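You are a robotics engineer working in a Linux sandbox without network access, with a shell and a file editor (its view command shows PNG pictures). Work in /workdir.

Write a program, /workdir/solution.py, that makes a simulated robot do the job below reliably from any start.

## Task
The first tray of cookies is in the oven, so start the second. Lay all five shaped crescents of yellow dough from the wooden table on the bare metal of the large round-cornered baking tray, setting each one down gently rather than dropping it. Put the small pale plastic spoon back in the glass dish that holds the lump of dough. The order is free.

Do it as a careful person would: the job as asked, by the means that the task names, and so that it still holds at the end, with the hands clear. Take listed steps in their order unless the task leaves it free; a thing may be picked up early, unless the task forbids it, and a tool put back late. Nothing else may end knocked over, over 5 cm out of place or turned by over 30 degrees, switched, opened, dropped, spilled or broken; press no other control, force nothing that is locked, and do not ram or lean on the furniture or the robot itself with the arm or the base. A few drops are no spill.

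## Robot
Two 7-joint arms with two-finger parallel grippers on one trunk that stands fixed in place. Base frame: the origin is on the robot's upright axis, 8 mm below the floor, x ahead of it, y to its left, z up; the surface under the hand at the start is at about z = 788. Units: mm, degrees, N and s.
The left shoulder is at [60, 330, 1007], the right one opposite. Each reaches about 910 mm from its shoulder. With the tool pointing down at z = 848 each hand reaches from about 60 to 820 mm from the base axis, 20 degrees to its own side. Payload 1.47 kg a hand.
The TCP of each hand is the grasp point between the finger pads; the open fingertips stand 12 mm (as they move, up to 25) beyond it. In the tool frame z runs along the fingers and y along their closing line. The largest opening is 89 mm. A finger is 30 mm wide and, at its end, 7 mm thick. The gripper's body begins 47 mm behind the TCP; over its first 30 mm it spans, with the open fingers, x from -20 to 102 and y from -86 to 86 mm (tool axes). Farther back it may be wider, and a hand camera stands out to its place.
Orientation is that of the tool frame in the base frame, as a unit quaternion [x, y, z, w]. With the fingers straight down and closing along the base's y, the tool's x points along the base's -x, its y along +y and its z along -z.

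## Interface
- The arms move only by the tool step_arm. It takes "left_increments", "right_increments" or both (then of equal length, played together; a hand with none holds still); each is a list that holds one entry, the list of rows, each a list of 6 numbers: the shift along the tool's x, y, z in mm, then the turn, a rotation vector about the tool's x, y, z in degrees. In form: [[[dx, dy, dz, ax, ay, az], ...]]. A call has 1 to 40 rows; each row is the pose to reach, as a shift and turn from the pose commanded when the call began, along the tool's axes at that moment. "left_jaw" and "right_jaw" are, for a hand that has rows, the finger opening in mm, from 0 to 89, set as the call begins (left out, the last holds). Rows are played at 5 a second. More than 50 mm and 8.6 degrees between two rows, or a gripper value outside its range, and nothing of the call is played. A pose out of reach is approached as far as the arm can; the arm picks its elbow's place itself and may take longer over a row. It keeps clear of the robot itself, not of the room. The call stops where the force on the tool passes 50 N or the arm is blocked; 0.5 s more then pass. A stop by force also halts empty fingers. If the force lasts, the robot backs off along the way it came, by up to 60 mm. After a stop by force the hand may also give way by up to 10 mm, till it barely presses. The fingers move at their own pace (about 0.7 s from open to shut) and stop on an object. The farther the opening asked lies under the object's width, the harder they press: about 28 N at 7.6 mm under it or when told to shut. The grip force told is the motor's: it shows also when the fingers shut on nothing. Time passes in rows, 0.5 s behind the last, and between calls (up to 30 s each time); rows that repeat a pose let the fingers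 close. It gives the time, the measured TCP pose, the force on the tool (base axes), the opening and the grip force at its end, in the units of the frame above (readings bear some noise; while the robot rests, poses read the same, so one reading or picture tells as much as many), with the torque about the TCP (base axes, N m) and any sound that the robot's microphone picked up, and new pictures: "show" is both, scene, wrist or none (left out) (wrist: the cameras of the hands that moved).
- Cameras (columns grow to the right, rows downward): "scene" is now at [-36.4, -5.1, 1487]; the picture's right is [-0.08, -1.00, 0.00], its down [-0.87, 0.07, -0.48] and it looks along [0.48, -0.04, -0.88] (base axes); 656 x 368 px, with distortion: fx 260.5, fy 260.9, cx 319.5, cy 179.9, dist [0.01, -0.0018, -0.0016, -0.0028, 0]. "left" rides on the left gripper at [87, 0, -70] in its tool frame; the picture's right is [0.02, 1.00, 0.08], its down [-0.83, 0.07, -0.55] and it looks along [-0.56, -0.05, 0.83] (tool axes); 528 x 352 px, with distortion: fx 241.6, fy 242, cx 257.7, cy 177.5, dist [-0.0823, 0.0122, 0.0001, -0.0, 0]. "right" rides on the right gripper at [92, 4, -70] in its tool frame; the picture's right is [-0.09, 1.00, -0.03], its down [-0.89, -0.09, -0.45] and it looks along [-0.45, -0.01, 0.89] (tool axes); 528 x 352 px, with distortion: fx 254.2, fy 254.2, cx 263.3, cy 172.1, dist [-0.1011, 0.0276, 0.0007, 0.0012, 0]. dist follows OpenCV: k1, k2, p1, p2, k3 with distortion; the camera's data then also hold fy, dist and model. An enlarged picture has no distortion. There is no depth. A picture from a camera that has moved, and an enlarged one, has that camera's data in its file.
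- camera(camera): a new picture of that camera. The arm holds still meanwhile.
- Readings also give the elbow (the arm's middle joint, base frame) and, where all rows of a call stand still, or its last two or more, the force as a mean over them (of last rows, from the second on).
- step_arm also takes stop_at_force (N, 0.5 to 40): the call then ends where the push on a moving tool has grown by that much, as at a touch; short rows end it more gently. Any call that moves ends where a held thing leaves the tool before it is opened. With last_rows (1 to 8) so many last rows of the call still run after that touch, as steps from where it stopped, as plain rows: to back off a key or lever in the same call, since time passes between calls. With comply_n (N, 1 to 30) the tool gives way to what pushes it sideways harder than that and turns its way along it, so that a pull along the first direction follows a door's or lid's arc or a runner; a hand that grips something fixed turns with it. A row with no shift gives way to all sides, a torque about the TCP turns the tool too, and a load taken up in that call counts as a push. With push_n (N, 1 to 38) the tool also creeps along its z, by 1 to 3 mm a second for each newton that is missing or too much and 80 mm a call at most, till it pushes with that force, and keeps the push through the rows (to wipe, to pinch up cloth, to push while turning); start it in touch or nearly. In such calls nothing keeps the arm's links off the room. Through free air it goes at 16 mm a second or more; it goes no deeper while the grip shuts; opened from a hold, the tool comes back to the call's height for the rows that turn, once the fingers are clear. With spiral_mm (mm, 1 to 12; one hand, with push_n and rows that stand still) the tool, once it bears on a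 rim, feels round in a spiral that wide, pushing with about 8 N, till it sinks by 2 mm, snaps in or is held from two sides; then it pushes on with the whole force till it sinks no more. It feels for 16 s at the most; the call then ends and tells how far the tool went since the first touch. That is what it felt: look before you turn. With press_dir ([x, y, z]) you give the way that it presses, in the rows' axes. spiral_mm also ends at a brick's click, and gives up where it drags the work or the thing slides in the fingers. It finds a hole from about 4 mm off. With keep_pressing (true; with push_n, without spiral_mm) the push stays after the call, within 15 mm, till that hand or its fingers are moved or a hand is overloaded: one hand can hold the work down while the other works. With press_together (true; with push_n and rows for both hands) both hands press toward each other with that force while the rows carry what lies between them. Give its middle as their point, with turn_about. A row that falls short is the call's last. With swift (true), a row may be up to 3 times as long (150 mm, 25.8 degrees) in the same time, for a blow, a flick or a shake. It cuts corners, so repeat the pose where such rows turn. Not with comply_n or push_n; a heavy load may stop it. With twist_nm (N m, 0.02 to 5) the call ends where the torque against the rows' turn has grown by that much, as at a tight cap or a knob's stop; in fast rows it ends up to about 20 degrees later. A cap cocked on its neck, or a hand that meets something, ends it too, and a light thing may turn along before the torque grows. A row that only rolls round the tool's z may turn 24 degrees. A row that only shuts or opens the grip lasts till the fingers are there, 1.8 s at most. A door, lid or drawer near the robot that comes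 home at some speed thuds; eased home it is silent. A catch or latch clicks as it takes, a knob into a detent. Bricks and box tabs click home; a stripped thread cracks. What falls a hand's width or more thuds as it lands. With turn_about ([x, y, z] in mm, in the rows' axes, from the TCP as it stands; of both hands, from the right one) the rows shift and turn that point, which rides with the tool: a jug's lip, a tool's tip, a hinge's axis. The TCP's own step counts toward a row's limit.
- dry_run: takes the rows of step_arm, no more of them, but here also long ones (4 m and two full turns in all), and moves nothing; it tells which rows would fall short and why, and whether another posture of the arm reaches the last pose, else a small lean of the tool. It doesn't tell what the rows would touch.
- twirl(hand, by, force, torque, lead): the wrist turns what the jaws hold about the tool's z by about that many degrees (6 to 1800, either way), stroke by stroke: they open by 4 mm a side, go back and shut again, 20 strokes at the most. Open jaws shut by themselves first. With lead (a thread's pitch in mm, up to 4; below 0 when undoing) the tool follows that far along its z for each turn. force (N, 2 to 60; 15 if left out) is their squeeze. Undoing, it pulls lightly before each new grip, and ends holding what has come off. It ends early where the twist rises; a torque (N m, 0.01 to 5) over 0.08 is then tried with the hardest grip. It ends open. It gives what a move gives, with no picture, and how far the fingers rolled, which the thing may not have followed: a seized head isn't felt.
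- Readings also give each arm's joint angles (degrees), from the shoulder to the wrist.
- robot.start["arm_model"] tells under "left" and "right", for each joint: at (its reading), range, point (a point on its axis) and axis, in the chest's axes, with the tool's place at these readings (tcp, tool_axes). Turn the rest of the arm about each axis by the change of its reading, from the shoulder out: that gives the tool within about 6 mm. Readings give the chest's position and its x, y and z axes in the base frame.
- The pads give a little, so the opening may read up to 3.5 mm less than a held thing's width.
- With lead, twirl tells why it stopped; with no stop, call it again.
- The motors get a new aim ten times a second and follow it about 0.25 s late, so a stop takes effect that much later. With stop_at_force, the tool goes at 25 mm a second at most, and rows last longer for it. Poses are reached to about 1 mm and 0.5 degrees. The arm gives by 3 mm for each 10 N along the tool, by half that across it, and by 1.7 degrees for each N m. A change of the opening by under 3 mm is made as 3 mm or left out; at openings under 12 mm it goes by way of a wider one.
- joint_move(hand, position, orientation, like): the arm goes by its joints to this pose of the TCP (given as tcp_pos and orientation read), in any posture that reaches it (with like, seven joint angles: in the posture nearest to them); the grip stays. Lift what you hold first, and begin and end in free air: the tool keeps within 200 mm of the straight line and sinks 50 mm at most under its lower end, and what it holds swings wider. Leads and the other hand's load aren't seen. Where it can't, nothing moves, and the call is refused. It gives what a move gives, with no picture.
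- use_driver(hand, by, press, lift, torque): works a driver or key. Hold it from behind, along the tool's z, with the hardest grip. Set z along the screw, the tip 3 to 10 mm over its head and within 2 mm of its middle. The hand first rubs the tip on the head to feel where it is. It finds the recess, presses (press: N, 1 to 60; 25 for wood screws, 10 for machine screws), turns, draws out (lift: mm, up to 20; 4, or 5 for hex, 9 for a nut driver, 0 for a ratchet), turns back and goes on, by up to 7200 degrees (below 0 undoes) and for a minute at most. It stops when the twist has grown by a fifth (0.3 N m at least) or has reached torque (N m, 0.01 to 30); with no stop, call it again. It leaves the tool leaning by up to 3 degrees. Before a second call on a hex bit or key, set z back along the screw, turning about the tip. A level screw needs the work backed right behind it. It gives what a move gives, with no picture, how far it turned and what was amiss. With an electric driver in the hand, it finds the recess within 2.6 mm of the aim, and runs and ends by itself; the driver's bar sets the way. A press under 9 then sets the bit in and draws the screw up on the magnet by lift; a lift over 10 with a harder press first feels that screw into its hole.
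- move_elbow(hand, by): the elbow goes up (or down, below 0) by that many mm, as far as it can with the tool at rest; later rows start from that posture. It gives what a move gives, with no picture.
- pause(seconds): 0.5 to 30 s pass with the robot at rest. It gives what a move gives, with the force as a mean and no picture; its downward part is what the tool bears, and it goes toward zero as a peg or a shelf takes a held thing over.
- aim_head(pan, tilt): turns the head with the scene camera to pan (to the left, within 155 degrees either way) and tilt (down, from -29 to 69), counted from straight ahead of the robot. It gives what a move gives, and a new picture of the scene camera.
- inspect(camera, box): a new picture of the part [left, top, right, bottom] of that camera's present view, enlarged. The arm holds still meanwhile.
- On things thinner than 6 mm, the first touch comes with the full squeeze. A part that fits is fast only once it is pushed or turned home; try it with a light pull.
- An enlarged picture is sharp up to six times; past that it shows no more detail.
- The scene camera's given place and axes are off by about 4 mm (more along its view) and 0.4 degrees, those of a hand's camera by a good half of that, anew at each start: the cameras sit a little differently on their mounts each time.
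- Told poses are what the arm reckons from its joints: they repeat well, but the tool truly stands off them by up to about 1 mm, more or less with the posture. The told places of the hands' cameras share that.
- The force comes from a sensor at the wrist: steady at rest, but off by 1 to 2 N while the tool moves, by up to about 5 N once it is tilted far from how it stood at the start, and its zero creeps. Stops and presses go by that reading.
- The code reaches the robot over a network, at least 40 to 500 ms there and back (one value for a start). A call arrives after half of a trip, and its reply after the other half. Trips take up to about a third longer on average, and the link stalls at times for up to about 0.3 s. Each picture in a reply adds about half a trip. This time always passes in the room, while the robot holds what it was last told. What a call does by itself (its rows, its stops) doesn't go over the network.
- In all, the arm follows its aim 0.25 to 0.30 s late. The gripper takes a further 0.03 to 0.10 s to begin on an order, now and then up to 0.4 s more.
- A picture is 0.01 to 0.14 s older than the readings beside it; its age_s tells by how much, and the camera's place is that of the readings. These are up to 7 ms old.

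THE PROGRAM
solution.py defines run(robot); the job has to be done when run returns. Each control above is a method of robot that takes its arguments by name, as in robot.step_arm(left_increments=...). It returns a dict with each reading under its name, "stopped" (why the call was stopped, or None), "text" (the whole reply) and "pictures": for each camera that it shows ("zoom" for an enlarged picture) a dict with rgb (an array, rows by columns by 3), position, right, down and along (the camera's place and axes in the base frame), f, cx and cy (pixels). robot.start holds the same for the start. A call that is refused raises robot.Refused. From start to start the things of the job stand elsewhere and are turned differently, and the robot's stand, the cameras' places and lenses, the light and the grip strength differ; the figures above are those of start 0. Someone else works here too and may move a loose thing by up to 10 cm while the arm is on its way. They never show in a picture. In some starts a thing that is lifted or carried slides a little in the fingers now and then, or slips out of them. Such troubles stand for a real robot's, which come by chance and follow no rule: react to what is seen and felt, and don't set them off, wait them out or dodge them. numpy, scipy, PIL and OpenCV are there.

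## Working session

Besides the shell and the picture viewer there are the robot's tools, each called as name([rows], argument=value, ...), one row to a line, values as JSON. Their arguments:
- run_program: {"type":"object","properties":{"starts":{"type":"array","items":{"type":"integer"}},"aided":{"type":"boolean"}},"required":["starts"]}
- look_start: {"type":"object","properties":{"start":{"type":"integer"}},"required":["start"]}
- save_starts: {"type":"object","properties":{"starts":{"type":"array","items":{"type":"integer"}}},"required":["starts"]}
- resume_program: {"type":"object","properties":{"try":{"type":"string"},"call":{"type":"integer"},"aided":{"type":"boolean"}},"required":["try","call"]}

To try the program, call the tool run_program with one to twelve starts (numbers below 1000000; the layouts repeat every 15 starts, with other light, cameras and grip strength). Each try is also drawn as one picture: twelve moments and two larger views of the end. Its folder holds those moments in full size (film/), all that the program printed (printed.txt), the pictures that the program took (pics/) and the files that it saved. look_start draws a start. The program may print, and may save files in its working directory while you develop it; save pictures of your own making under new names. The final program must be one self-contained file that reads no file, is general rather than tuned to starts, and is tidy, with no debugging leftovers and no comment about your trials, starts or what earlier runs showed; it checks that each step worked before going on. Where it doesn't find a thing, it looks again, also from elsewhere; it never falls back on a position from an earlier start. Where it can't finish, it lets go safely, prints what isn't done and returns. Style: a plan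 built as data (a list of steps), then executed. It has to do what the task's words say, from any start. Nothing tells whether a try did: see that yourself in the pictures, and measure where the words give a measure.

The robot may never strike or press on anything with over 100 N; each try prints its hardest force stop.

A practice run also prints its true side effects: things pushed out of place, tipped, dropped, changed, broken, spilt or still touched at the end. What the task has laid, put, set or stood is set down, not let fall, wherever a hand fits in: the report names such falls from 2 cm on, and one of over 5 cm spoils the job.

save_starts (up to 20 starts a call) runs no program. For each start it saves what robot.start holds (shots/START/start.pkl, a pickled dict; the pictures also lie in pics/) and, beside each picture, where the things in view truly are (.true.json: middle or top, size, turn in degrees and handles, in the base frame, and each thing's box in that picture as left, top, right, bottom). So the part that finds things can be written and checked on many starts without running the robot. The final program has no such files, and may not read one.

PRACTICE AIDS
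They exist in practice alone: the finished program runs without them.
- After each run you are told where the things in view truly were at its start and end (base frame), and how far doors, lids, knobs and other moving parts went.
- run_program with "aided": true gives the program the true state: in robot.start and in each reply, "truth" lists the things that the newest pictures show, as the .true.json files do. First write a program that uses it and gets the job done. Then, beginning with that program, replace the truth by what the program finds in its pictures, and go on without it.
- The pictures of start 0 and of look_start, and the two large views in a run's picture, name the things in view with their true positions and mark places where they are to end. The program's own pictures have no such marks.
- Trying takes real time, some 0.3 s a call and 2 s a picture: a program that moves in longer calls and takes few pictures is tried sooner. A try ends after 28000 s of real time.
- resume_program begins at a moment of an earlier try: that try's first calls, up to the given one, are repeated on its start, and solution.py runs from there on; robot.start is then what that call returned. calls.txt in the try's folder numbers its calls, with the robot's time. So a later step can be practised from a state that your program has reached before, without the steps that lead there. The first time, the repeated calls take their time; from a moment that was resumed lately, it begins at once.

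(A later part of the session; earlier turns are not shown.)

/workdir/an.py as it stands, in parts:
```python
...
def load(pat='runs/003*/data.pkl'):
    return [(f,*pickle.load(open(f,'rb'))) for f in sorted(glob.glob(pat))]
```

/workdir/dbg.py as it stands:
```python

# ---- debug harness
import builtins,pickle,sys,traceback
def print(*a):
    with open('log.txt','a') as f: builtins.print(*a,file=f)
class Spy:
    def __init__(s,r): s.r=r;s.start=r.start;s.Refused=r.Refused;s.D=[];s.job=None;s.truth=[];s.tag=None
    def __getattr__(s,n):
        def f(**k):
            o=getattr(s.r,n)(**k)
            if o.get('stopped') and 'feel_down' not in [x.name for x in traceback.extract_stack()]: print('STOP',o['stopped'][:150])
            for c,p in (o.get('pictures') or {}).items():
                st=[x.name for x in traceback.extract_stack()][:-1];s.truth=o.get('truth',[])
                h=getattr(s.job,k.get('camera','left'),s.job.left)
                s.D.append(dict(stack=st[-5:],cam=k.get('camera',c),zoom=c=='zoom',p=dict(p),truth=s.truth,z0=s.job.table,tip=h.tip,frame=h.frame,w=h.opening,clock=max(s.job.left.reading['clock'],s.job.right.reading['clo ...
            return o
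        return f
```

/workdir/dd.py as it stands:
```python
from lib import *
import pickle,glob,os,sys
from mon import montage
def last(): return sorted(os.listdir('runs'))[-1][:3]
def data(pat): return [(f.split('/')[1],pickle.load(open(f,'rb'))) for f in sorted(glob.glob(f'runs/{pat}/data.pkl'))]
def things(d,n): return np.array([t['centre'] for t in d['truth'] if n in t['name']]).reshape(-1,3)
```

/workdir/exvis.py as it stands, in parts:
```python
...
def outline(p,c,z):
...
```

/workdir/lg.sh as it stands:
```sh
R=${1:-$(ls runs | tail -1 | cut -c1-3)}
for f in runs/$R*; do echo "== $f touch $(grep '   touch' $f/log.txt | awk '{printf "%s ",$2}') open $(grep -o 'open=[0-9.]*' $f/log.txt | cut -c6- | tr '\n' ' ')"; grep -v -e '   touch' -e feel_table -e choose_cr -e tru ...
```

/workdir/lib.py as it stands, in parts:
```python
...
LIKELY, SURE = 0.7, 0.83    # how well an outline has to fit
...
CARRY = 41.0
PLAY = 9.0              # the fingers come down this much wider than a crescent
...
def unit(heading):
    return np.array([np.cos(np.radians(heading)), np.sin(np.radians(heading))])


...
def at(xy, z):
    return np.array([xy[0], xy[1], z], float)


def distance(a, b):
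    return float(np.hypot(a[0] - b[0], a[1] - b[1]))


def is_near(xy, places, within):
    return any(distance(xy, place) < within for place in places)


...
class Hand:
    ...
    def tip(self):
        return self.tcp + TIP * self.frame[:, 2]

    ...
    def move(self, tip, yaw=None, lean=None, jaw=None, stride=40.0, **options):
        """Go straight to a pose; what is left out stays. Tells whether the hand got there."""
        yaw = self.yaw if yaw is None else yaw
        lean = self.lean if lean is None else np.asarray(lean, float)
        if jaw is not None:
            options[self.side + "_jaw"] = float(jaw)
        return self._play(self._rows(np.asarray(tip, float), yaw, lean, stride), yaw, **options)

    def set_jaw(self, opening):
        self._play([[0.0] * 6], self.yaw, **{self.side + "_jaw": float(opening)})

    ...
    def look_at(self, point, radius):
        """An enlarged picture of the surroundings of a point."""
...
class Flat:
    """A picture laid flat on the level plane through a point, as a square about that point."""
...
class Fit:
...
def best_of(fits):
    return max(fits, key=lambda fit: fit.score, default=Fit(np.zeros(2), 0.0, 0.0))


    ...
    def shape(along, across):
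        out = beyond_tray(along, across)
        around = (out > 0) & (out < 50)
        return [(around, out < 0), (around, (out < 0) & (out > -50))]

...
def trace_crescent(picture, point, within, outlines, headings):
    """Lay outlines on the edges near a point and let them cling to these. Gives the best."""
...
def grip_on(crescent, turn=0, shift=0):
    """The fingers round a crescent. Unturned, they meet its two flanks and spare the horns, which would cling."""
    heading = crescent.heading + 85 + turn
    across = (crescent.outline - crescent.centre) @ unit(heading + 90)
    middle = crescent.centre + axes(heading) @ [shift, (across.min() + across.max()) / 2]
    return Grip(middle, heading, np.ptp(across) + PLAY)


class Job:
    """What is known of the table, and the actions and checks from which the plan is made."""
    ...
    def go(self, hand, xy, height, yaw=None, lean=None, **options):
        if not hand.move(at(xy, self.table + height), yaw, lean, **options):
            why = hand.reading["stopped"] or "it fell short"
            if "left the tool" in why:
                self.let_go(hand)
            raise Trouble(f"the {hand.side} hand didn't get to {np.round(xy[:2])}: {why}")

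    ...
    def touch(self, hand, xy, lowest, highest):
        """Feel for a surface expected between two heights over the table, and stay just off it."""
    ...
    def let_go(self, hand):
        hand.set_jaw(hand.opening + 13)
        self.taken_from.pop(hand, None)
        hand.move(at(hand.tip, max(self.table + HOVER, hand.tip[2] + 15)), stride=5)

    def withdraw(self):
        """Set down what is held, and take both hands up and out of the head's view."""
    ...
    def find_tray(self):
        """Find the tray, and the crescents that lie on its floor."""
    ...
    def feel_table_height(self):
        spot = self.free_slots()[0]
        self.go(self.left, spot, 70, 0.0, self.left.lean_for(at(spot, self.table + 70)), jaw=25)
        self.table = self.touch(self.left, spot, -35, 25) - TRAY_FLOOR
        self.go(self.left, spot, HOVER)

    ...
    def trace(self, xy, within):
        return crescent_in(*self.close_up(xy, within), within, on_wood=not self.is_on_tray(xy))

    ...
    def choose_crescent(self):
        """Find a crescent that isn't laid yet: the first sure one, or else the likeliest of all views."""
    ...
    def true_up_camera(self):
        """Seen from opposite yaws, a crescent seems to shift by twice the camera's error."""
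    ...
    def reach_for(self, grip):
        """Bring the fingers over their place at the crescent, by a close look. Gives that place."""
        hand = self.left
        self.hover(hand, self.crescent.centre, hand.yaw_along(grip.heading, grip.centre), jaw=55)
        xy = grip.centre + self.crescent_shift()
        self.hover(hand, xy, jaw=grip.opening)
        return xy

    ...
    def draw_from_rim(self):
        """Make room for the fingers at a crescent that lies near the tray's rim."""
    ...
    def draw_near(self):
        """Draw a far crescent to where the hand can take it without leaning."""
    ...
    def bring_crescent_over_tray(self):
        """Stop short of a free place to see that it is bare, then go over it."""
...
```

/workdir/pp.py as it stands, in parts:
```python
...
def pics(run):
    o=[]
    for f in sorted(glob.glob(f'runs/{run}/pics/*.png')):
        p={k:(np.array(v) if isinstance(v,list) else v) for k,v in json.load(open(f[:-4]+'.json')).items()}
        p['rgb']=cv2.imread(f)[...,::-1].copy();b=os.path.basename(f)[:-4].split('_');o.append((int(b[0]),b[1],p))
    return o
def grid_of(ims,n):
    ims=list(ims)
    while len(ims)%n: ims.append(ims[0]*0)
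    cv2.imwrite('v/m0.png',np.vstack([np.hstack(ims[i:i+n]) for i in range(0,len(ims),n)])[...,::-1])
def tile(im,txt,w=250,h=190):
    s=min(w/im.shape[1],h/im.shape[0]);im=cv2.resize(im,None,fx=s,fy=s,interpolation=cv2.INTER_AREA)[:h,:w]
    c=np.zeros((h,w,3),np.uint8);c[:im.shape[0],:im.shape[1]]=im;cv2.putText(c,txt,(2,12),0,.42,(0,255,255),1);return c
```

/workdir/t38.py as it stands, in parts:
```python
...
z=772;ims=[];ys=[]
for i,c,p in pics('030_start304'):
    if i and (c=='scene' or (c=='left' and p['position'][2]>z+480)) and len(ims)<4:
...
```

```bash
cd /workdir && cat ex12.py | head -40; for f in runs/020*; do echo == $f; cut -c1-110 $f/log.txt | head -16; done | head -90; echo; for f in runs/024* runs/025*; do echo == $f; cut -c1-110 $f/log.txt | head -8; done
```

```text
VARS=[('e',84,5,7),('l',11,1.5,4),('e',91,5,6.5)]
def run(robot):
    robot=Spy(robot);J=robot.job=Job(robot);L=J.left
    def tru(tag):
        robot.tag=tag;L.look_at(P,36);robot.tag=None
        T=np.array([t['centre'] for t in robot.truth if 'cres' in t['name']]).reshape(-1,3)
        return T[np.argmin(np.linalg.norm(T-P,axis=1))] if len(T) else np.full(3,np.nan)
    try:
        J.withdraw();J.find_tray();J.feel_table_height();J.choose_crescent();J.true_up_camera()
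        n=int(J.tray.centre[0]+J.table*10)
        for k in range(5):
              try:
                J.withdraw();J.find_tray();J.choose_crescent();slot=J.free_slot()
                V=kind,a,e,sq=VARS[(n+k)%len(VARS)];V=' '.join(map(str,V))
                def mk(c):
                    long,notch,short=c.hollow;ch=heading_of(long-short);sg=np.sign((long-notch)@unit(ch+90))
                    if kind=='l':
                        h=heading_of(long-notch)+sg*a;return Grip(c,notch+(15+e)*unit(h),h)
                    h=ch+sg*a;top=min(long@unit(h),short@unit(h))
                    return Grip(c,c.centre+(top+e-15-c.centre@unit(h))*unit(h),h)
                globals()['limb_grip']=mk
                J.draw_from_rim();c=J.crescent;g=mk(c)
                xy=J.reach_round(g);J.touch(L,xy,-5,18);L.set_jaw(g.width-sq);w=L.opening
                L.move(at(xy,J.table+CARRY),stride=8);P=at(c.centre,J.table+CARRY+6);ca=tru('lift')
                x2=slot+g.centre-c.centre
                L.move(at(x2,J.table+CARRY),stride=25);P=at(slot,J.table+CARRY+6);c0=tru('over')
                msg=f'{V} g {g.width:.1f} {w} l{np.linalg.norm(L.lean):.0f} z {ca[2]-J.table:.0f} {c0[2]-J.table:.0f}'
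                if not c0[2]>J.table+35: print(msg,'NOTHELD');continue
                J.touch(L,x2,-3,12);P=at(slot,J.table+9);c0=tru('down');L.set_jaw(g.width+9);c1=tru('open')
                L.move(at(L.tip,J.table+HOVER),stride=5);c2=tru('up');robot.tag='top '+V;J.trace_from_above(c2[:2]);robot.tag=None
                print(msg,f'op {distance(c0,c1):.0f} up {distance(c1,c2):.0f} z {c2[2]-J.table:.0f}')
              except Trouble as t: print(t)
        robot.aim_head(pan=120,tilt=-20)
        for h in (L,J.right): h.move(h.shoulder+[500,0,250],0,[30,0]);h.move(h.shoulder+[650,0,450],0,[110,0])
    except Exception: print(traceback.format_exc()[-600:])
    pickle.dump([d for d in robot.D if d['tag']],open('data.pkl','wb'))
== runs/020_start0
e 91 5 6.5 g 32.6 25.5 l0 z 46 46 op 0 up 0 z 9
e 84 5 7 g 32.6 25.5 l0 z 6 9 NOTHELD
l 11 1.5 4 g 18.0 13.6 l0 z 45 45 op 1 up 0 z 9
the crescent isn't where it was pushed to
e 84 5 7 g 31.2 23.9 l0 z 45 44 op 0 up 0 z 9
== runs/020_start1
e 84 5 7 g 32.2 24.0 l0 z 45 46 op 0 up 0 z 8
l 11 1.5 4 g 17.0 12.8 l0 z 45 45 op 0 up 0 z 8
e 91 5 6.5 g 32.1 23.1 l0 z 46 45 op 0 up 0 z 8
e 84 5 7 g 32.3 24.9 l0 z 46 44 op 1 up 0 z 8
l 11 1.5 4 g 17.6 11.2 l0 z 45 46 op 2 up 0 z 8
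== runs/020_start17
e 84 5 7 g 33.1 25.9 l0 z 46 46 op 1 up 0 z 9
l 11 1.5 4 g 17.7 13.4 l0 z 46 46 op 0 up 0 z 9
e 91 5 6.5 g 32.0 25.0 l0 z 45 44 op 1 up 0 z 9
e 84 5 7 g 32.5 25.0 l0 z 47 45 op 1 up 0 z 9
l 11 1.5 4 g 17.7 14.1 l0 z 46 46 op 1 up 0 z 9
== runs/020_start21
l 11 1.5 4 g 17.9 13.7 l0 z 46 46 op 1 up 0 z 9
e 91 5 6.5 g 32.7 25.9 l0 z 46 47 op 0 up 0 z 9
e 84 5 7 g 32.8 25.9 l0 z 46 45 op 1 up 0 z 9
l 11 1.5 4 g 17.4 13.3 l8 z 43 41 op 2 up 0 z 9
e 91 5 6.5 g 31.7 24.8 l1 z 44 43 op 1 up 0 z 9
== runs/020_start3
e 84 5 7 g 32.6 25.6 l0 z 46 46 op 0 up 0 z 9
l 11 1.5 4 g 17.2 13.2 l0 z 46 46 op 0 up 0 z 8
e 91 5 6.5 g 32.8 26.4 l0 z 6 8 NOTHELD
e 84 5 7 g 32.6 25.9 l0 z 46 47 op 0 up 0 z 9
l 11 1.5 4 g 15.6 8.4 l0 z 46 44 op 3 up 11 z 9
== runs/020_start5
e 84 5 7 g 33.2 26.5 l0 z 45 45 op 0 up 0 z 9
l 11 1.5 4 g 18.0 14.0 l0 z 46 46 op 0 up 0 z 9
e 91 5 6.5 g 32.7 25.5 l0 z 46 44 op 0 up 0 z 9
e 84 5 7 g 32.9 26.0 l0 z 46 45 op 1 up 0 z 9
l 11 1.5 4 g 18.1 14.0 l0 z 8 9 NOTHELD
== runs/020_start6
e 84 5 7 g 32.5 25.2 l0 z 5 5 NOTHELD
l 11 1.5 4 g 17.3 13.2 l0 z 45 46 op 0 up 0 z 8
e 91 5 6.5 g 32.3 26.0 l8 z 5 8 NOTHELD
e 84 5 7 g 31.4 23.9 l1 z 44 44 op 0 up 0 z 8
l 11 1.5 4 g 18.3 13.6 l0 z 46 45 op 6 up 0 z 9
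== runs/020_start8
l 11 1.5 4 g 17.4 11.6 l0 z 47 46 op 3 up 0 z 10
e 91 5 6.5 g 32.8 26.1 l0 z 46 45 op 1 up 0 z 9
e 84 5 7 g 32.6 23.1 l5 z 45 45 op 3 up 0 z 9
l 11 1.5 4 g 18.0 13.9 l0 z 46 47 op 0 up 1 z 9
e 91 5 6.5 g 31.5 24.8 l8 z 6 9 NOTHELD
== runs/020_start9
e 91 5 6.5 g 32.1 25.5 l0 z 5 5 NOTHELD
e 84 5 7 g 32.6 25.9 l0 z 46 46 op 0 up 0 z 8
l 11 1.5 4 g 17.4 13.3 l0 z 45 46 op 0 up 0 z 8
e 91 5 6.5 g 32.2 25.5 l0 z 45 44 op 1 up 0 z 8
e 84 5 7 g 30.8 23.7 l15 z 5 8 NOTHELD

== runs/024_start65
one [0.13 0.13 1.  ] []
two [-0.13 -0.13  2.  ] []
rows [0.01 0.01 1.6 ] []
big [0.05 0.05 1.2 ] []
== runs/025_start60
+17.0/0 -0.2/0 t1.0 -0.2/0 -0.2/0 -0.2/1 -0.2/0 | -0.2/0 -0.2/1 -0.2/1 +0.3/0
+16.9/0 +0.2/0 t1.8 +0.2/0 +0.2/0 +0.2/0 +0.2/0 | +0.2/0 +0.2/0 +0.2/0 +0.2/0
+16.4/0 -0.3/0 t5.7 -0.3/0 -0.3/0 -0.3/0 -0.3/0 | -0.3/0 -0.3/0 -0.3/0 -0.3/0
+17.1/0 -0.5/0 t1.8 -0.5/0 -0.5/0 -0.5/0 -0.5/0 | -0.5/0 -0.5/0 -0.5/0 -0.5/0
+16.7/0 +0.0/1 t1.3 +0.0/0 -0.5/0 -0.5/0 -0.5/0 | +0.0/0 +0.0/0 +0.0/0 +0.0/0
== runs/025_start64
+17.1/0 -0.5/0 t1.9 -0.5/0 -0.5/0 -0.5/0 -0.5/0 | -0.5/0 -0.5/0 -0.5/0 -0.5/0
+17.1/0 -0.2/0 t5.7 -0.2/1 -0.2/0 -0.2/0 -0.2/0 | -0.2/0 -0.2/0 +0.5/0 +0.5/0
+16.8/0 -0.5/0 t5.7 -0.5/0 -0.5/0 -0.5/0 -0.5/0 | -0.5/0 -0.5/0 -0.2/0 -0.2/0
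+16.3/0 -0.3/0 t5.8 -0.3/1 -0.3/0 -0.3/0 -0.3/0 | -0.3/0 -0.3/0 -0.3/0 -0.3/0
+17.3/0 +0.7/0 t5.7 +0.7/0 +0.7/0 +0.7/0 +0.7/0 | +0.7/0 +0.7/1 +0.7/1 +0.7/0
== runs/025_start65
+16.9/0 -1.1/1 t1.1 -1.1/0 -1.1/0 -1.1/0 -1.1/0 | -0.1/0 -0.1/0 -0.1/0 -0.1/0
+17.4/0 -0.6/0 t5.6 -0.6/0 -0.6/0 -0.6/0 -0.6/0 | +0.2/0 +0.2/0 +0.2/0 +0.2/0
+17.2/0 -1.1/0 t5.6 -1.1/0 -1.1/0 -1.1/0 -1.1/0 | +0.2/0 +0.2/0 +0.2/0 +0.2/0
+17.3/0 -2.7/0 t5.6 -2.7/0 -2.7/0 -2.7/0 -2.7/0 | -0.7/0 -0.7/0 -0.7/0 -0.7/0
+16.8/0 -0.4/0 t1.0 -0.4/0 -0.4/1 -0.4/0 -0.4/0 | -0.4/0 -0.4/0 -0.4/0 -0.4/0
== runs/025_start71
+17.2/0 -1.5/0 t1.2 -1.5/1 -1.5/0 -1.5/0 -1.5/0 | +0.5/0 +0.5/0 +0.5/0 +0.1/0
+16.9/0 -0.2/0 t5.7 -0.2/0 -0.2/0 -0.2/0 -0.2/1 | -0.2/0 -0.2/0 -0.2/0 +0.2/0
+16.7/0 -0.5/0 t5.6 -0.5/0 -0.5/0 -0.5/0 -0.5/0 | -0.5/0 -0.5/0 -0.1/0 -0.1/0
+16.5/0 -0.3/0 t5.7 -0.3/0 -0.3/0 -0.3/0 -0.3/0 | -0.3/0 -0.3/0 -0.3/0 -0.3/1
+16.7/0 -0.5/0 t5.6 -0.5/0 -0.5/0 -0.5/0 -0.5/0 | -0.5/0 -0.1/0 -0.1/0 -0.1/0
```

```bash
cd /workdir && sed -n 8,32p ex13.py | cut -c1-260; for f in runs/022*; do echo == $f; cut -c1-100 $f/log.txt | head -16; done | head -110
```

```text
    try:
        J.withdraw();J.find_tray();J.feel_table_height();J.choose_crescent();J.true_up_camera()
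        n=0
        for k in range(5):
            J.withdraw();J.find_tray();J.choose_crescent()
            for rep in range(3):
              try:
                n+=1;V=('fast','slow')[n%2];globals()['SQUEEZE']=(10,8,7)[rep]
                if rep: J.crescent=J.trace_from_above(c2[:2])
                else: J.draw_near();J.draw_from_rim()
                if J.crescent.on_edge:
                    J.lay_flat();print('T toppled',not J.crescent.on_edge,round(J.crescent.score,2))
                if J.crescent.score<LIKELY: print('lost');break
                J.take_crescent();w=L.opening
                if not rep: J.bring_crescent_over_tray()
                J.touch(L,L.tip,-3,15);P=at(L.tip,J.table+9);c0=tru('down');L.set_jaw(w+13);J.taken_from.clear();c1=tru('open')
                if V=='slow': L.move(L.tip+[0,0,14],stride=.35)
                L.move(at(L.tip,J.table+HOVER),stride=5);c2=tru('up')
                if distance(c0,c1)<2.5 and distance(c1,c2)<2: print(V,'clean',rep)
                else: print(V,f'rep{rep} {w} op {distance(c0,c1):.0f} up {distance(c1,c2):.0f} z {c2[2]-J.table:.0f}')
              except Trouble as t: print(rep,t);break
        robot.aim_head(pan=120,tilt=-20)
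        for h in (L,J.right): h.move(h.shoulder+[500,0,250],0,[30,0]);h.move(h.shoulder+[650,0,450],0,[110,0])
    except Exception: print(traceback.format_exc()[-600:])
    pickle.dump([d for d in robot.D if d['tag'] or 'trace_from_above' in d['stack']],open('data.pkl','wb'))
== runs/022_start10
slow clean 0
fast clean 1
slow clean 2
fast clean 0
slow rep1 15.2 op 3 up 7 z 11
2 the crescent isn't where it was pushed to
slow clean 0
fast clean 1
STOP stopped in row 3 (left hand): the held thing left the tool; the commanded pose is now the measu
2 the left hand didn't get to [525.  75.]: stopped in row 3 (left hand): the held thing left the too
fast clean 0
slow rep1 16.4 op 7 up 3 z 10
fast clean 2
slow rep0 22.4 op 4 up 17 z 9
fast rep1 15.2 op 3 up 0 z 10
slow rep2 10.4 op 4 up 1 z 11
== runs/022_start11
slow clean 0
fast clean 1
slow rep2 14.7 op 4 up 0 z 10
fast clean 0
slow clean 1
fast rep2 12.0 op 2 up 9 z 11
slow clean 0
fast clean 1
slow rep2 12.9 op 4 up 0 z 10
fast clean 0
slow rep1 12.9 op 4 up 0 z 10
2 the crescent isn't where it was pushed to
slow rep0 21.9 op 4 up 16 z 9
fast rep1 15.9 op 5 up 1 z 10
slow rep2 13.5 op 6 up 7 z 10
== runs/022_start12
slow rep0 20.0 op 3 up 17 z 8
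fast clean 1
2 the crescent isn't where it was pushed to
fast rep0 20.0 op 4 up 12 z 11
1 the crescent isn't where it was pushed to
fast clean 0
slow rep1 14.4 op 3 up 0 z 8
2 the crescent isn't where it was pushed to
slow rep0 22.1 op 5 up 20 z 8
fast rep1 15.7 op 3 up 6 z 10
2 the crescent isn't where it was pushed to
fast rep0 22.1 op 3 up 0 z 8
slow rep1 15.7 op 5 up 6 z 9
fast rep2 13.1 op 4 up 0 z 9
== runs/022_start13
slow rep0 22.8 op 4 up 15 z 9
fast clean 1
slow clean 2
fast rep0 22.8 op 4 up 9 z 14
slow rep1 16.8 op 4 up 0 z 10
fast rep2 15.2 op 5 up 0 z 10
slow rep0 22.8 op 4 up 18 z 9
fast clean 1
slow rep2 13.6 op 3 up 0 z 10
fast clean 0
slow clean 1
fast rep2 13.2 op 4 up 0 z 11
0 the crescent isn't where it was pushed to
== runs/022_start17
slow rep0 22.7 op 4 up 16 z 9
fast rep1 17.9 op 4 up 13 z 12
STOP stopped in row 3 (left hand): the held thing left the tool; the commanded pose is now the measu
2 the left hand didn't get to [612.  17.]: stopped in row 3 (left hand): the held thing left the too
fast clean 0
slow rep1 16.0 op 4 up 0 z 9
fast clean 2
slow clean 0
fast clean 1
slow rep2 10.2 op 3 up 0 z 11
fast clean 0
slow clean 1
fast rep2 13.1 op 4 up 0 z 11
slow clean 0
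fast clean 1
STOP stopped in row 3 (left hand): the held thing left the tool; the commanded pose is now the measu
== runs/022_start2
0 the crescent has stayed on the table
fast clean 0
1 the crescent no longer lies as it did
fast clean 0
slow clean 1
STOP stopped in row 1 (left hand): the held thing left the tool; the commanded pose is now the measu
2 the left hand didn't get to [635.  47.]: stopped in row 1 (left hand): the held thing left the too
slow clean 0
fast rep1 15.7 op 7 up 3 z 12
STOP stopped in row 2 (left hand): the held thing left the tool; the commanded pose is now the measu
2 the left hand didn't get to [548.  38.]: stopped in row 2 (left hand): the held thing left the too
fast rep0 22.0 op 4 up 0 z 8
slow clean 1
2 the crescent isn't where it was pushed to
```

```bash
cd /workdir && sed -n 1,22p ex14.py | cut -c1-200; for f in runs/026*; do echo == $f; cut -c1-100 $f/log.txt | head -8; done; for f in runs/032*; do grep -o "grasp[a-z_ ]*" $f/calls.txt | head -1; done; sed -n 30,36p runs/032_start307/calls.txt | cut -c1-200
```

```text
def run(robot):
    robot=Spy(robot);J=robot.job=Job(robot);L=J.left
    f=lambda w:f"{L.opening-w:+.1f}"
    def tru():
        L.look_at(P,40)
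        T=np.array([t['centre'] for t in robot.truth if 'cres' in t['name']]).reshape(-1,3)
        return T[np.argmin(np.linalg.norm(T-P,axis=1))] if len(T) else np.full(3,np.nan)
    o=[]
    try:
        J.withdraw();J.find_tray();J.feel_table_height();J.choose_crescent();J.true_up_camera()
        for k in range(5):
          try:
            J.find_tray();J.choose_crescent();J.draw_near();J.draw_from_rim()
            grip=grip_on(J.crescent);xy=J.reach_for(grip);J.touch(L,xy,-5,18);w=grip.opening-PLAY-SQUEEZE
            L.set_jaw(w+3.5);o+=[f(w+3.5)];L.set_jaw(w);o+=[f(w)]
            J.go(L,xy,CARRY,stride=8)
            if J.trace(J.crescent.centre, within=10).score > SURE: o.append('STAYED |');J.let_go(L);continue
            J.bring_crescent_over_tray()
            J.touch(L,L.tip,-3,15);P=at(L.tip,J.table+9);c0=tru()
            J.let_go(L);c1=tru();o.append(f'm{distance(c0,c1):.0f} |')
          except Trouble as t: o.append(str(t)[:70])
== runs/026_start60
-0.3 -1.6 m0 | +0.3 -2.2 m1 | -0.0 -0.4 STAYED | -0.1 -2.1 m5 | -0.0 -0.4 m1 |
== runs/026_start64
-0.4 +0.6 STAYED | -0.6 -1.9 m26 | -0.6 -1.3 m0 | +0.3 -2.0 m1 | -0.1 -1.7 m0 |
== runs/026_start65
-0.4 -1.6 m21 | +0.0 -1.3 m39 | -0.2 -1.4 m0 | -0.3 -1.8 m13 | +0.2 -1.6 m0 |
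== runs/026_start67
-0.3 +0.4 m20 | +0.2 -0.4 m0 | -0.4 +0.3 m1 | -0.7 +0.0 m1 | -0.2 +0.1 m3 |
== runs/026_start71
-0.4 -1.7 m0 | -0.1 -1.9 m1 | +0.1 -1.1 m0 | +0.2 -2.3 m25 | +0.5 -2.0 m0 |
== runs/026_start72
-0.3 -1.7 m0 | -0.4 -0.9 m1 | +0.4 -2.2 m1 | +0.1 -1.6 m0 | -0.2 -1.6 m0 |
30 70.1 s step_arm
31 71.3 s pause
32 72.7 s step_arm
33 73.0 s inspect
34 75.1 s step_arm
35 75.5 s inspect
36 79.8 s step_arm
```

```bash
cd /workdir && grep -h "^VARS" ex*.py | cut -c1-200; cat runs/019*/log.txt | grep "^e" | sort | cut -c1-100; cat runs/019*/log.txt | grep -v "^e" | sort | cut -c1-80 | head -30
```

```text
VARS=[(a,e,s) for a in (68,78,88) for e in (7,-1.5) for s in (8,)]
VARS=[('e',84,5,7),('l',11,1.5,4),('e',91,5,6.5)]
R 68 -1.5 8 rep0 g 30.6 22.8 open 1 up8 0 up 0 z 8
R 68 -1.5 8 rep0 g 32.1 23.7 open 1 up8 0 up 0 z 9
R 68 -1.5 8 rep0 g 32.1 24.0 NOTHELD
R 68 -1.5 8 rep0 g 32.3 24.0 open 1 up8 0 up 0 z 9
R 68 -1.5 8 rep0 g 32.4 24.8 NOTHELD
R 68 -1.5 8 rep0 g 32.6 24.8 open 1 up8 0 up 0 z 11
R 68 -1.5 8 rep1 g 27.1 19.1 open 0 up8 0 up 0 z 9
R 68 -1.5 8 rep1 g 27.5 18.4 open 0 up8 0 up 0 z 10
R 68 -1.5 8 rep2 g 25.3 17.6 open 1 up8 0 up 0 z 10
R 68 -1.5 8 rep2 g 28.0 19.4 open 0 up8 0 up 0 z 9
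R 68 -1.5 8 rep2 g 30.7 22.7 open 0 up8 0 up 0 z 10
R 68 7 8 rep0 g 31.1 22.7 open 1 up8 0 up 0 z 9
R 68 7 8 rep0 g 32.0 23.6 open 1 up8 0 up 0 z 8
R 68 7 8 rep1 g 25.8 18.0 open 1 up8 0 up 0 z 10
R 68 7 8 rep1 g 26.5 16.6 open 0 up8 0 up 0 z 10
R 68 7 8 rep1 g 27.2 19.2 open 0 up8 0 up 0 z 9
R 68 7 8 rep1 g 27.3 18.7 open 4 up8 0 up 0 z 9
R 68 7 8 rep1 g 27.7 20.0 open 5 up8 0 up 0 z 9
R 68 7 8 rep2 g 36.2 28.2 NOTHELD
R 78 -1.5 8 rep0 g 31.4 22.7 open 0 up8 0 up 0 z 9
R 78 -1.5 8 rep0 g 32.4 24.8 open 1 up8 0 up 0 z 9
R 78 -1.5 8 rep0 g 32.6 24.5 open 0 up8 0 up 0 z 8
R 78 -1.5 8 rep0 g 32.7 24.7 open 1 up8 0 up 0 z 8
R 78 -1.5 8 rep0 g 33.0 25.2 open 1 up8 0 up 0 z 9
R 78 -1.5 8 rep0 g 33.4 25.0 open 0 up8 0 up 0 z 9
R 78 -1.5 8 rep1 g 28.4 20.0 open 4 up8 0 up 1 z 10
R 78 -1.5 8 rep1 g 28.8 21.1 NOTHELD
R 78 -1.5 8 rep2 g 26.1 17.9 open 8 up8 3 up 9 z 13
R 78 -1.5 8 rep2 g 30.8 22.4 open 0 up8 0 up 0 z 9
R 78 7 8 rep0 g 31.3 20.9 open 0 up8 0 up 0 z 8
```

```bash
cd /workdir && cat > ex18.py <<'EOF'
SQ=(4.0,5.0)
def run(robot):
    robot=Spy(robot);J=robot.job=Job(robot);L=J.left
    def close(w):
        t=robot.pause(seconds=0.5)['clock'];L.set_jaw(w);return L.opening-w,L.reading['clock']-t,L.reading['left_grasp_force']
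    s=lambda r:f"{r[0]:+.1f}/{r[1]:.1f}/{r[2]:.1f}"
    def tru():
        L.look_at(P,40)
        T=np.array([t['centre'] for t in robot.truth if 'cres' in t['name']]).reshape(-1,3)
        return T[np.argmin(np.linalg.norm(T-P,axis=1))] if len(T) else np.full(3,np.nan)
    try:
        J.withdraw()
        J.find_tray();J.feel_table_height();J.choose_crescent();J.true_up_camera()
        for k in range(8):
          o=[]
          try:
            J.find_tray()
            if len(J.laid)>=5: break
            J.choose_crescent();J.draw_near();J.draw_from_rim();S=SQ[k%len(SQ)]
            grip=grip_on(J.crescent);xy=J.reach_for(grip);J.touch(L,xy,-5,18);W=grip.opening-PLAY;w=W-S
            r=close(w);o=[f'S{S} W{W:.0f}',s(r)]
            robot.tag='shut';L.look_at(L.tip+[0,0,6],30);robot.tag=None
            J.go(L,xy,CARRY,stride=8)
            if J.trace(J.crescent.centre, within=10).score > SURE: print(*o,'STAYED');J.let_go(L);continue
            J.bring_crescent_over_tray();P=L.tip+[0,0,6];robot.tag='held';c=tru();robot.tag=None;o.append(f'z{c[2]-L.tip[2]:.0f}')
            J.touch(L,L.tip,-3,15);P=at(L.tip,J.table+9);c0=tru()
            J.let_go(L);robot.tag='laid';c1=tru();robot.tag=None;print(*o,f'm{distance(c0,c1):.0f}')
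          except Trouble as t: print(*o,str(t)[-110:-40])
    except Exception: print(traceback.format_exc()[-300:])
    pickle.dump([d for d in robot.D if d['tag']],open('data.pkl','wb'))
    robot.aim_head(pan=120,tilt=-20)
    for h in (L,J.right): h.move(h.shoulder+[500,0,250],0,[30,0]);h.move(h.shoulder+[650,0,450],0,[110,0])
EOF
cat lib.py dbg.py ex18.py > solution.py
```

```text
(no output)
```

run_program(starts=[301,304,307,309,310], aided=true)

```text
start 301: the program ran to its end; ended at 421 s after 242 calls; force stops 0; side effects: none; picture: runs/033_start301/film.png
truly, at the start (base frame, mm): dough crescent middle [576.0, 409.0, 785.0]; round-cornered baking tray middle [613.0, 21.0, 794.0], turned 98.0 degrees; dough crescent middle [528.0, 388.0, 785.0]; dough crescent middle [455.0, 261.0, 785.0]; dough crescent middle [710.0, 428.0, 785.0]; dough crescent middle [472.0, 375.0, 785.0]; plastic spoon middle [416.0, -414.0, 781.0], turned -32.0 degrees; glass dish middle [748.0, -378.0, 801.0], turned 77.0 degrees
truly, at the end (base frame, mm): dough crescent middle [502.0, 90.0, 789.0]; round-cornered baking tray middle [613.0, 21.0, 794.0], turned 98.0 degrees; dough crescent middle [554.0, 192.0, 791.0]; dough crescent middle [578.0, 77.0, 788.0]

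start 304: the program ran to its end; ended at 401 s after 232 calls; force stops 0; side effects: none; picture: runs/033_start304/film.png
truly, at the start (base frame, mm): dough crescent middle [536.0, 338.0, 778.0]; round-cornered baking tray middle [467.0, -20.0, 788.0], turned -84.0 degrees; dough crescent middle [659.0, 301.0, 778.0]; dough crescent middle [602.0, 314.0, 778.0]; dough crescent middle [437.0, 321.0, 778.0]; dough crescent middle [264.0, 331.0, 778.0]; plastic spoon middle [221.0, -521.0, 775.0], turned 69.0 degrees; glass dish middle [549.0, -471.0, 794.0], turned -124.0 degrees
truly, at the end (base frame, mm): dough crescent middle [425.0, 44.0, 782.0]; round-cornered baking tray middle [467.0, -20.0, 788.0], turned -84.0 degrees; dough crescent middle [495.0, 43.0, 782.0]; dough crescent middle [400.0, 196.0, 779.0]

start 307: the program ran to its end; ended at 381 s after 210 calls; force stops 0; side effects: none; picture: runs/033_start307/film.png
truly, at the start (base frame, mm): dough crescent middle [680.0, 340.0, 790.0]; round-cornered baking tray middle [606.0, -12.0, 799.0], turned 97.0 degrees; dough crescent middle [749.0, 313.0, 790.0]; dough crescent middle [423.0, 295.0, 789.0]; dough crescent middle [578.0, 393.0, 790.0]; dough crescent middle [312.0, 332.0, 790.0]; plastic spoon middle [331.0, -486.0, 786.0], turned -85.0 degrees; glass dish middle [575.0, -383.0, 806.0], turned -87.0 degrees
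truly, at the end (base frame, mm): dough crescent middle [693.0, 59.0, 793.0]; round-cornered baking tray middle [606.0, -12.0, 799.0], turned 97.0 degrees; dough crescent middle [498.0, 37.0, 793.0]; dough crescent middle [562.0, 44.0, 792.0]; dough crescent middle [632.0, 51.0, 793.0]; dough crescent middle [389.0, 171.0, 795.0]
truly, parts that move: mixer speed slider slides from 0 (shut) to 24 (open) mm: 0 at the start, 0 to 0 on the way, 0 at the end

start 309: the program ran to its end; ended at 425 s after 256 calls; force stops 0; side effects: none; picture: runs/033_start309/film.png
truly, at the start (base frame, mm): dough crescent middle [525.0, 248.0, 788.0]; round-cornered baking tray middle [596.0, -155.0, 797.0], turned -92.0 degrees; dough crescent middle [626.0, 170.0, 788.0]; dough crescent middle [812.0, 116.0, 788.0]; dough crescent middle [666.0, 84.0, 788.0]; dough crescent middle [354.0, 193.0, 788.0]; plastic spoon middle [335.0, -653.0, 784.0], turned 92.0 degrees; glass dish middle [560.0, -520.0, 804.0], turned -101.0 degrees; dough bit middle [545.0, -488.0, 792.0]; dough bit middle [577.0, -499.0, 791.0]; dough lump middle [561.0, -545.0, 802.0]
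truly, at the end (base frame, mm): dough crescent middle [560.0, -91.0, 791.0]; round-cornered baking tray middle [596.0, -155.0, 797.0], turned -92.0 degrees; dough crescent middle [432.0, -81.0, 791.0]; dough crescent middle [492.0, -158.0, 790.0]; dough crescent middle [557.0, -163.0, 792.0]; dough crescent middle [495.0, -89.0, 791.0]

start 310: the program ran to its end; ended at 398 s after 230 calls; force stops 0; side effects: none; picture: runs/033_start310/film.png
truly, at the start (base frame, mm): dough crescent middle [360.0, 337.0, 794.0]; round-cornered baking tray middle [567.0, 30.0, 803.0], turned 95.0 degrees; dough crescent middle [544.0, 288.0, 794.0]; dough crescent middle [592.0, 338.0, 793.0]; dough crescent middle [733.0, 360.0, 794.0]; dough crescent middle [483.0, 390.0, 794.0]; plastic spoon middle [328.0, -541.0, 790.0], turned -68.0 degrees; glass dish middle [567.0, -366.0, 810.0], turned -66.0 degrees; dough bit middle [536.0, -349.0, 798.0]; dough bit middle [568.0, -339.0, 797.0]
truly, at the end (base frame, mm): round-cornered baking tray middle [567.0, 30.0, 803.0], turned 95.0 degrees; dough crescent middle [460.0, 85.0, 799.0]; dough crescent middle [413.0, 103.0, 797.0]
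```

```bash
cd /workdir && for f in runs/033*; do echo == $f; cat $f/log.txt; done
```

```text
== runs/033_start301
S4.0 W33 -0.1/1.1/0.1 z-34 m0
S5.0 W31 -0.0/1.2/0.3 z6 m0
S4.0 W31 -0.6/1.1/0.1 z-31 m0
S5.0 W33 +0.5/5.8/0.0 STAYED
S4.0 W33 -0.1/1.2/0.1 z-31 m0
S5.0 W33 -1.9/5.7/0.1 z5 m0
S4.0 W30 -0.3/1.3/0.2 z6 m0
S5.0 W31 -0.4/1.1/0.2 z5 m21
== runs/033_start304
S4.0 W33 -0.3/1.2/0.0 z-35 m0
S5.0 W33 +0.4/5.8/0.2 z-4 m0
S4.0 W33 +0.1/1.2/0.0 STAYED
S5.0 W31 -0.3/1.2/0.1 z2 m1
S4.0 W31 +0.2/2.0/0.0 STAYED
S5.0 W32 -0.7/5.8/0.1 z-33 m0
S4.0 W30 +0.4/1.2/0.1 z4 m0
S5.0 W24 -0.2/5.8/0.2 z4 m4
== runs/033_start307
S4.0 W32 -0.1/5.8/0.2 STAYED
S5.0 W32 -2.3/5.8/0.4 z6 m0
S4.0 W30 -0.3/1.2/0.2 z5 m1
S5.0 W31 -0.4/1.2/0.0 z2 m1
S4.0 W32 -0.1/1.2/0.1 STAYED
S5.0 W33 +0.6/1.2/0.1 z-32 m0
S4.0 W30 +0.2/5.7/0.1 z5 m0

== runs/033_start309
S4.0 W33 -0.4/1.1/0.0 STAYED
S5.0 W32 -0.3/1.8/0.1 STAYED
S4.0 W31 +0.0/1.0/0.1 z4 m0
S5.0 W32 -0.6/5.7/0.0 z5 m1
S4.0 W33 +0.1/1.0/0.0 z-31 m0
S5.0 W24 -0.4/1.0/0.1 z6 m4
S4.0 W31 -0.6/1.8/0.0 z4 m2
S5.0 W31 -0.4/5.7/0.2 z2 m1
== runs/033_start310
S4.0 W33 +0.2/5.8/0.2 z-34 m0
S5.0 W32 +0.2/1.2/0.3 STAYED
S4.0 W30 -0.1/1.2/0.1 z4 m0
S5.0 W32 -0.7/1.2/0.3 z5 m0
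S4.0 W30 +0.0/1.4/0.5 z5 m0
S5.0 W31 +0.1/5.7/0.0 z-1 m1
S4.0 W32 -0.1/2.6/0.1 STAYED
S5.0 W29 -0.1/1.2/0.1 z5 m32
```

```bash
cd /workdir && grep -n -A16 "def take_crescent" runs/023_start60/solution.py; grep -n -A3 "def set_jaw" runs/023_start60/solution.py; grep -n -A8 "^def grip_on" runs/023_start60/solution.py; grep -h "^PLAY" runs/023_start60/solution.py; sh lg.sh 023 | grep -v count_laid | cut -c1-200 | head -50
```

```text
699:    def take_crescent(self):
700-        hand = self.left
701-        grips = [(abs(turn) / 10 + abs(shift) / 4, grip_on(self.crescent, turn, shift))
702-                 for turn, shift in product(range(-90, 90, 10), (0, -4, 4, -8, 8))]
703-        _, grip = min(grips, key=lambda pair: pair[0] + 2 * self.lack_of_room(pair[1], self.neighbours))
704-        xy = self.reach_for(grip)
705-        self.touch(hand, xy, -5, 18)
706-        hand.set_jaw(max(grip.opening - PLAY - SQUEEZE, LEAST_OPENING))
707-        self.taken_from[hand] = at(xy, self.table + CARRY), hand.yaw, hand.lean
708-        self.go(hand, xy, CARRY, stride=8)
709-        if self.trace(self.crescent.centre, within=10).score > SURE:
710-            self.let_go(hand)
711-            raise Trouble("the crescent has stayed on the table")
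712-
713-    def bring_crescent_over_tray(self):
714-        """Stop short of a free place to see that it is bare, then go over it."""
715-        hand = self.left
204:    def set_jaw(self, opening):
205-        self._play([[0.0] * 6], self.yaw, **{self.side + "_jaw": float(opening)})
206-
207-    def feel_down(self, xy, lowest):
482:def grip_on(crescent, turn=0, shift=0):
483-    """The fingers round a crescent. Unturned, they meet its two flanks and spare the horns, which would cling."""
484-    heading = crescent.heading + 85 + turn
485-    across = (crescent.outline - crescent.centre) @ unit(heading + 90)
486-    middle = crescent.centre + axes(heading) @ [shift, (across.min() + across.max()) / 2]
487-    return Grip(middle, heading, np.ptp(across) + PLAY)
488-
489-
490-class Job:
PLAY = 9.0              # the fingers come down this much wider than a crescent
== runs/023_start60 touch 6.9 -1.5 2.8 -1.3 2.8 -1.5 3.0 -1.5 2.8 -0.8 -1.0 2.8 -0.8 20.4  open 22.0 24.4 24.0 24.0 20.9 11.2 
 1   [236] nudge  (np.float64(96.5), 25) c=[753.9 257.5] s=0.98
 1 All done.
== runs/023_start62 touch 3.1 -1.1 3.4 -0.9 3.3 -1.1 3.1 -1.0 3.3 -0.8 3.2 0.3 24.7  open 24.9 24.9 24.1 24.9 24.9 10.9 
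 1 All done.
== runs/023_start63 touch -4.3 -1.0 3.0 -1.3 3.2 -0.9 3.1 -1.2 3.0 -0.9 3.1 0.1 20.4  open 24.8 24.8 24.8 24.8 24.0 11.2 
 1 All done.
== runs/023_start64 touch -9.1 -1.0 3.2 -0.9 3.1 -1.0 3.0 -0.5 3.1 -1.3 3.0 -0.6 19.4  open 22.7 24.3 24.3 22.7 23.7 11.2 
 1 All done.
== runs/023_start65 touch -10.7 -1.0 3.1 -1.0 3.4 -1.1 3.2 -1.1 3.1 -0.8 3.2 -0.4 20.9  open 22.0 24.5 24.0 24.5 22.8 11.2 
 1 All done.
== runs/023_start67 touch 1.6 -0.9 3.1 -1.4 2.9 -0.9 3.1 -1.0 3.1 -1.2 3.1 0.1 20.3  open 24.4 24.8 20.9 23.9 23.7 11.2 
 1 All done.
== runs/023_start71 touch 7.1 -1.1 3.1 -0.9 3.1 -1.0 3.3 -0.6 3.2 -0.9 3.2 -0.5 20.1  open 24.8 24.0 23.2 22.8 20.8 10.8 
 1 All done.
== runs/023_start72 touch -2.4 -1.1 2.9 -1.1 2.9 -1.0 3.1 -1.0 3.0 -0.8 3.2 0.5 21.8  open 24.4 24.9 23.5 24.9 24.9 10.7 
 1 All done.
== runs/023_start73 touch 6.2 -1.5 3.1 -1.3 2.6 -1.7 3.0 2.6 -1.0 2.8 5.8 -1.2 2.8 -1.2 16.5  open 24.3 24.3 23.5 24.0 22.7 11.1 
 1   [220] nudge  (169.54803611123373, 31.18005893029806) c=[766.3 199.7] s=0.98
 1   [295] nudge  (165.49013147123338, 93.27081448883735) c=[815.4 134.5] s=0.97
 1 All done.
== runs/023_start74 touch -3.0 -1.0 3.1 -0.9 3.2 -0.8 3.2 -0.6 3.3 -0.8 3.1 0.4 22.8  open 24.8 24.4 24.8 24.4 23.6 10.8 
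 1 All done.
```

```bash
cd /workdir && cat > t41.py <<'EOF'
import sys,glob,pickle,numpy as np,cv2
import lib as S
T=[]
for f in sorted(glob.glob('runs/'+sys.argv[1])):
    for d in pickle.load(open(f+'/data.pkl','rb')):
        if d['tag']==sys.argv[2]:
            im=cv2.resize(d['p']['rgb'],(200,160),interpolation=cv2.INTER_AREA).copy()
            cv2.putText(im,f[-3:]+f" {d['w']:.0f}",(2,12),0,.4,(255,0,0));T.append(im)
n=8
while len(T)%n: T.append(T[0]*0)
cv2.imwrite('v/m0.png',np.vstack([np.hstack(T[i:i+n]) for i in range(0,len(T),n)])[...,::-1])
EOF
python t41.py '033_*' laid
```

```text
(no output)
```

View /workdir/v/m0.png

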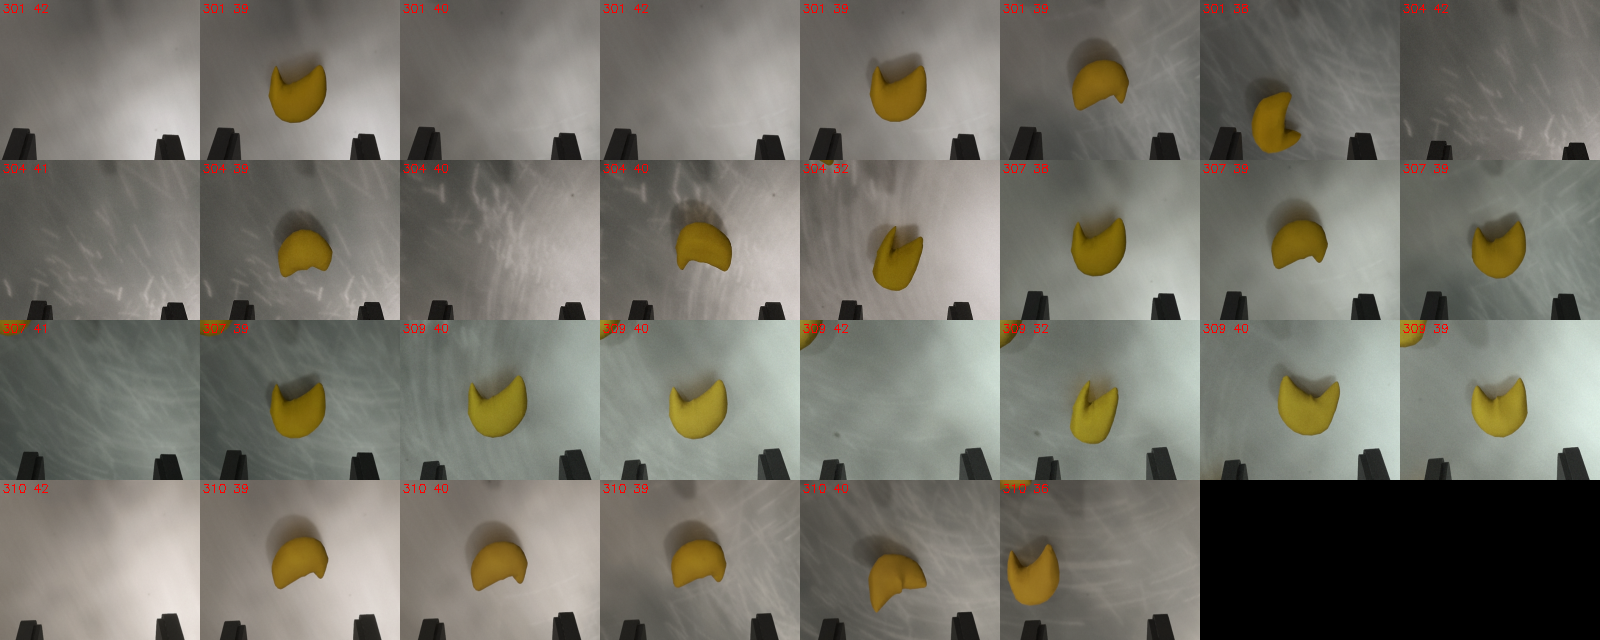

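```bash
cd /workdir && cat pp.py; cat > t42.py <<'EOF'
import sys,glob,pickle,numpy as np,cv2
import lib as S
from pp import *
out=[]
for r in ('030_start301','030_start304','030_start307','030_start309','030_start310'):
    print(r,open(f'runs/{r}/printed.txt').read()[:300].replace('\n',' | '))
EOF
python t42.py; ls runs/030_start301/pics | wc -l
```

```text
from dd import *
import json
def pics(run):
    o=[]
    for f in sorted(glob.glob(f'runs/{run}/pics/*.png')):
        p={k:(np.array(v) if isinstance(v,list) else v) for k,v in json.load(open(f[:-4]+'.json')).items()}
        p['rgb']=cv2.imread(f)[...,::-1].copy();b=os.path.basename(f)[:-4].split('_');o.append((int(b[0]),b[1],p))
    return o
def grid_of(ims,n):
    ims=list(ims)
    while len(ims)%n: ims.append(ims[0]*0)
    cv2.imwrite('v/m0.png',np.vstack([np.hstack(ims[i:i+n]) for i in range(0,len(ims),n)])[...,::-1])
def tile(im,txt,w=250,h=190):
    s=min(w/im.shape[1],h/im.shape[0]);im=cv2.resize(im,None,fx=s,fy=s,interpolation=cv2.INTER_AREA)[:h,:w]
    c=np.zeros((h,w,3),np.uint8);c[:im.shape[0],:im.shape[1]]=im;cv2.putText(c,txt,(2,12),0,.42,(0,255,255),1);return c
030_start301 lay crescent 2 on the tray: the crescent has stayed on the table | lay crescent 2 on the tray: the crescent has stayed on the table | see that the crescents lie flat: a look shows that it isn't done yet | see that the crescents lie flat: a look shows that it isn't done yet | see that the crescents lie flat:
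030_start304 lay crescent 3 on the tray: the crescent has stayed on the table | lay crescent 3 on the tray: a look shows that it isn't done yet | lay crescent 5 on the tray: the left hand didn't get to [167.  12.]: stopped in row 3 (left hand): the force on the tool changed by as much as was asked; the commanded pos
030_start307 lay crescent 1 on the tray: the crescent has stayed on the table | see that the crescents lie flat: a look shows that it isn't done yet | see that the crescents lie flat: a look shows that it isn't done yet | see that the crescents lie flat: a look shows that it isn't done yet | see that the crescents lie f
030_start309 lay crescent 1 on the tray: the crescent has stayed on the table | see that the crescents lie flat: a look shows that it isn't done yet | see that the crescents lie flat: a look shows that it isn't done yet | see that the crescents lie flat: a look shows that it isn't done yet | see that the crescents lie f
030_start310 lay crescent 4 on the tray: the crescent has stayed on the table | see that the crescents lie flat: the left hand didn't get to [413.  70.]: stopped in row 3 (left hand): the held thing left the tool; the commanded pose is now the measured one | see that the crescents lie flat: a look shows that it isn'
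220
```

```bash
cd /workdir && cat > t42.py <<'EOF'
import sys,glob,pickle,numpy as np,cv2
import lib as S
from pp import *
Z={'301':779,'304':772,'307':784,'309':782,'310':788}
items=[]
for s,z in Z.items():
    P=pics('030_start'+s);seen=[]
    for n,c,p in P[::-1]:
        if c!='zoom' or abs(p['position'][2]-z-340)>12 or p['position'][1]<-200: continue
        h,w=p['rgb'].shape[:2]
        ray=p['along']+p['right']*(w/2-p['cx'])/p['f']+p['down']*(h/2-p['cy'])/p['f']
        pt=p['position']+ray*(z+8-p['position'][2])/ray[2]
        if S.is_near(pt,seen,1.5): continue
        seen.append(pt)
        c=S.trace_crescent(p,pt,18,S.LYING,range(0,360,5))
        if np.ptp((c.outline-c.centre)@S.unit(c.heading-5))<25.5 and c.score>.5 or .6<c.score<.85: items.append((s,n,p,pt))
for f in sorted(glob.glob('runs/022*')):
    for d in pickle.load(open(f+'/data.pkl','rb')):
        p=d['p']
        if 'trace_from_above' not in d['stack']: continue
        h,w=p['rgb'].shape[:2]
        ray=p['along']+p['right']*(w/2-p['cx'])/p['f']+p['down']*(h/2-p['cy'])/p['f']
        pt=p['position']+ray*(d['z0']+9-p['position'][2])/ray[2]
        T=[t['centre'] for t in d['truth'] if 'cres' in t['name'] and S.distance(t['centre'],pt)<15]
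        c=S.trace_crescent(p,pt,18,S.LYING,range(0,360,5))
        if T and T[0][2]-d['z0']>7.3 and (np.ptp((c.outline-c.centre)@S.unit(c.heading-5))<24 or c.score<.88): items.append((f[-2:],f"z{T[0][2]-d['z0']:.0f}",p,pt))
pickle.dump(items,open('narrow.pkl','wb'));print(len(items))
EOF
python t42.py; cat > t43.py <<'EOF'
import sys,glob,pickle,numpy as np,cv2
import lib as S
from pp import *
T=[]
for s,n,p,pt in pickle.load(open('narrow.pkl','rb')):
    a=S.trace_crescent(p,pt,18,S.LYING,range(0,360,5));b=S.trace_crescent(p,pt,18,S.ON_EDGE,range(0,180,5))
    c=S.best_of([a,b]);F=S.Flat(p,S.at(c.centre,pt[2]),23,1/3)
    im=np.uint8(F.rgb).copy()
    for q in c.outline[::2]: cv2.circle(im,tuple(np.int32((q-F.xy[0,0])*3)),1,(255,0,0) if c is b else (0,0,255),-1)
    t=tile(im,f'{s} {n}',139,139);cv2.putText(t,f'{a.score:.2f} {b.score:.2f}',(2,135),0,.42,(255,255,255),1);T.append(t)
grid_of(T,11)
EOF
python t43.py
```

```text
128
```

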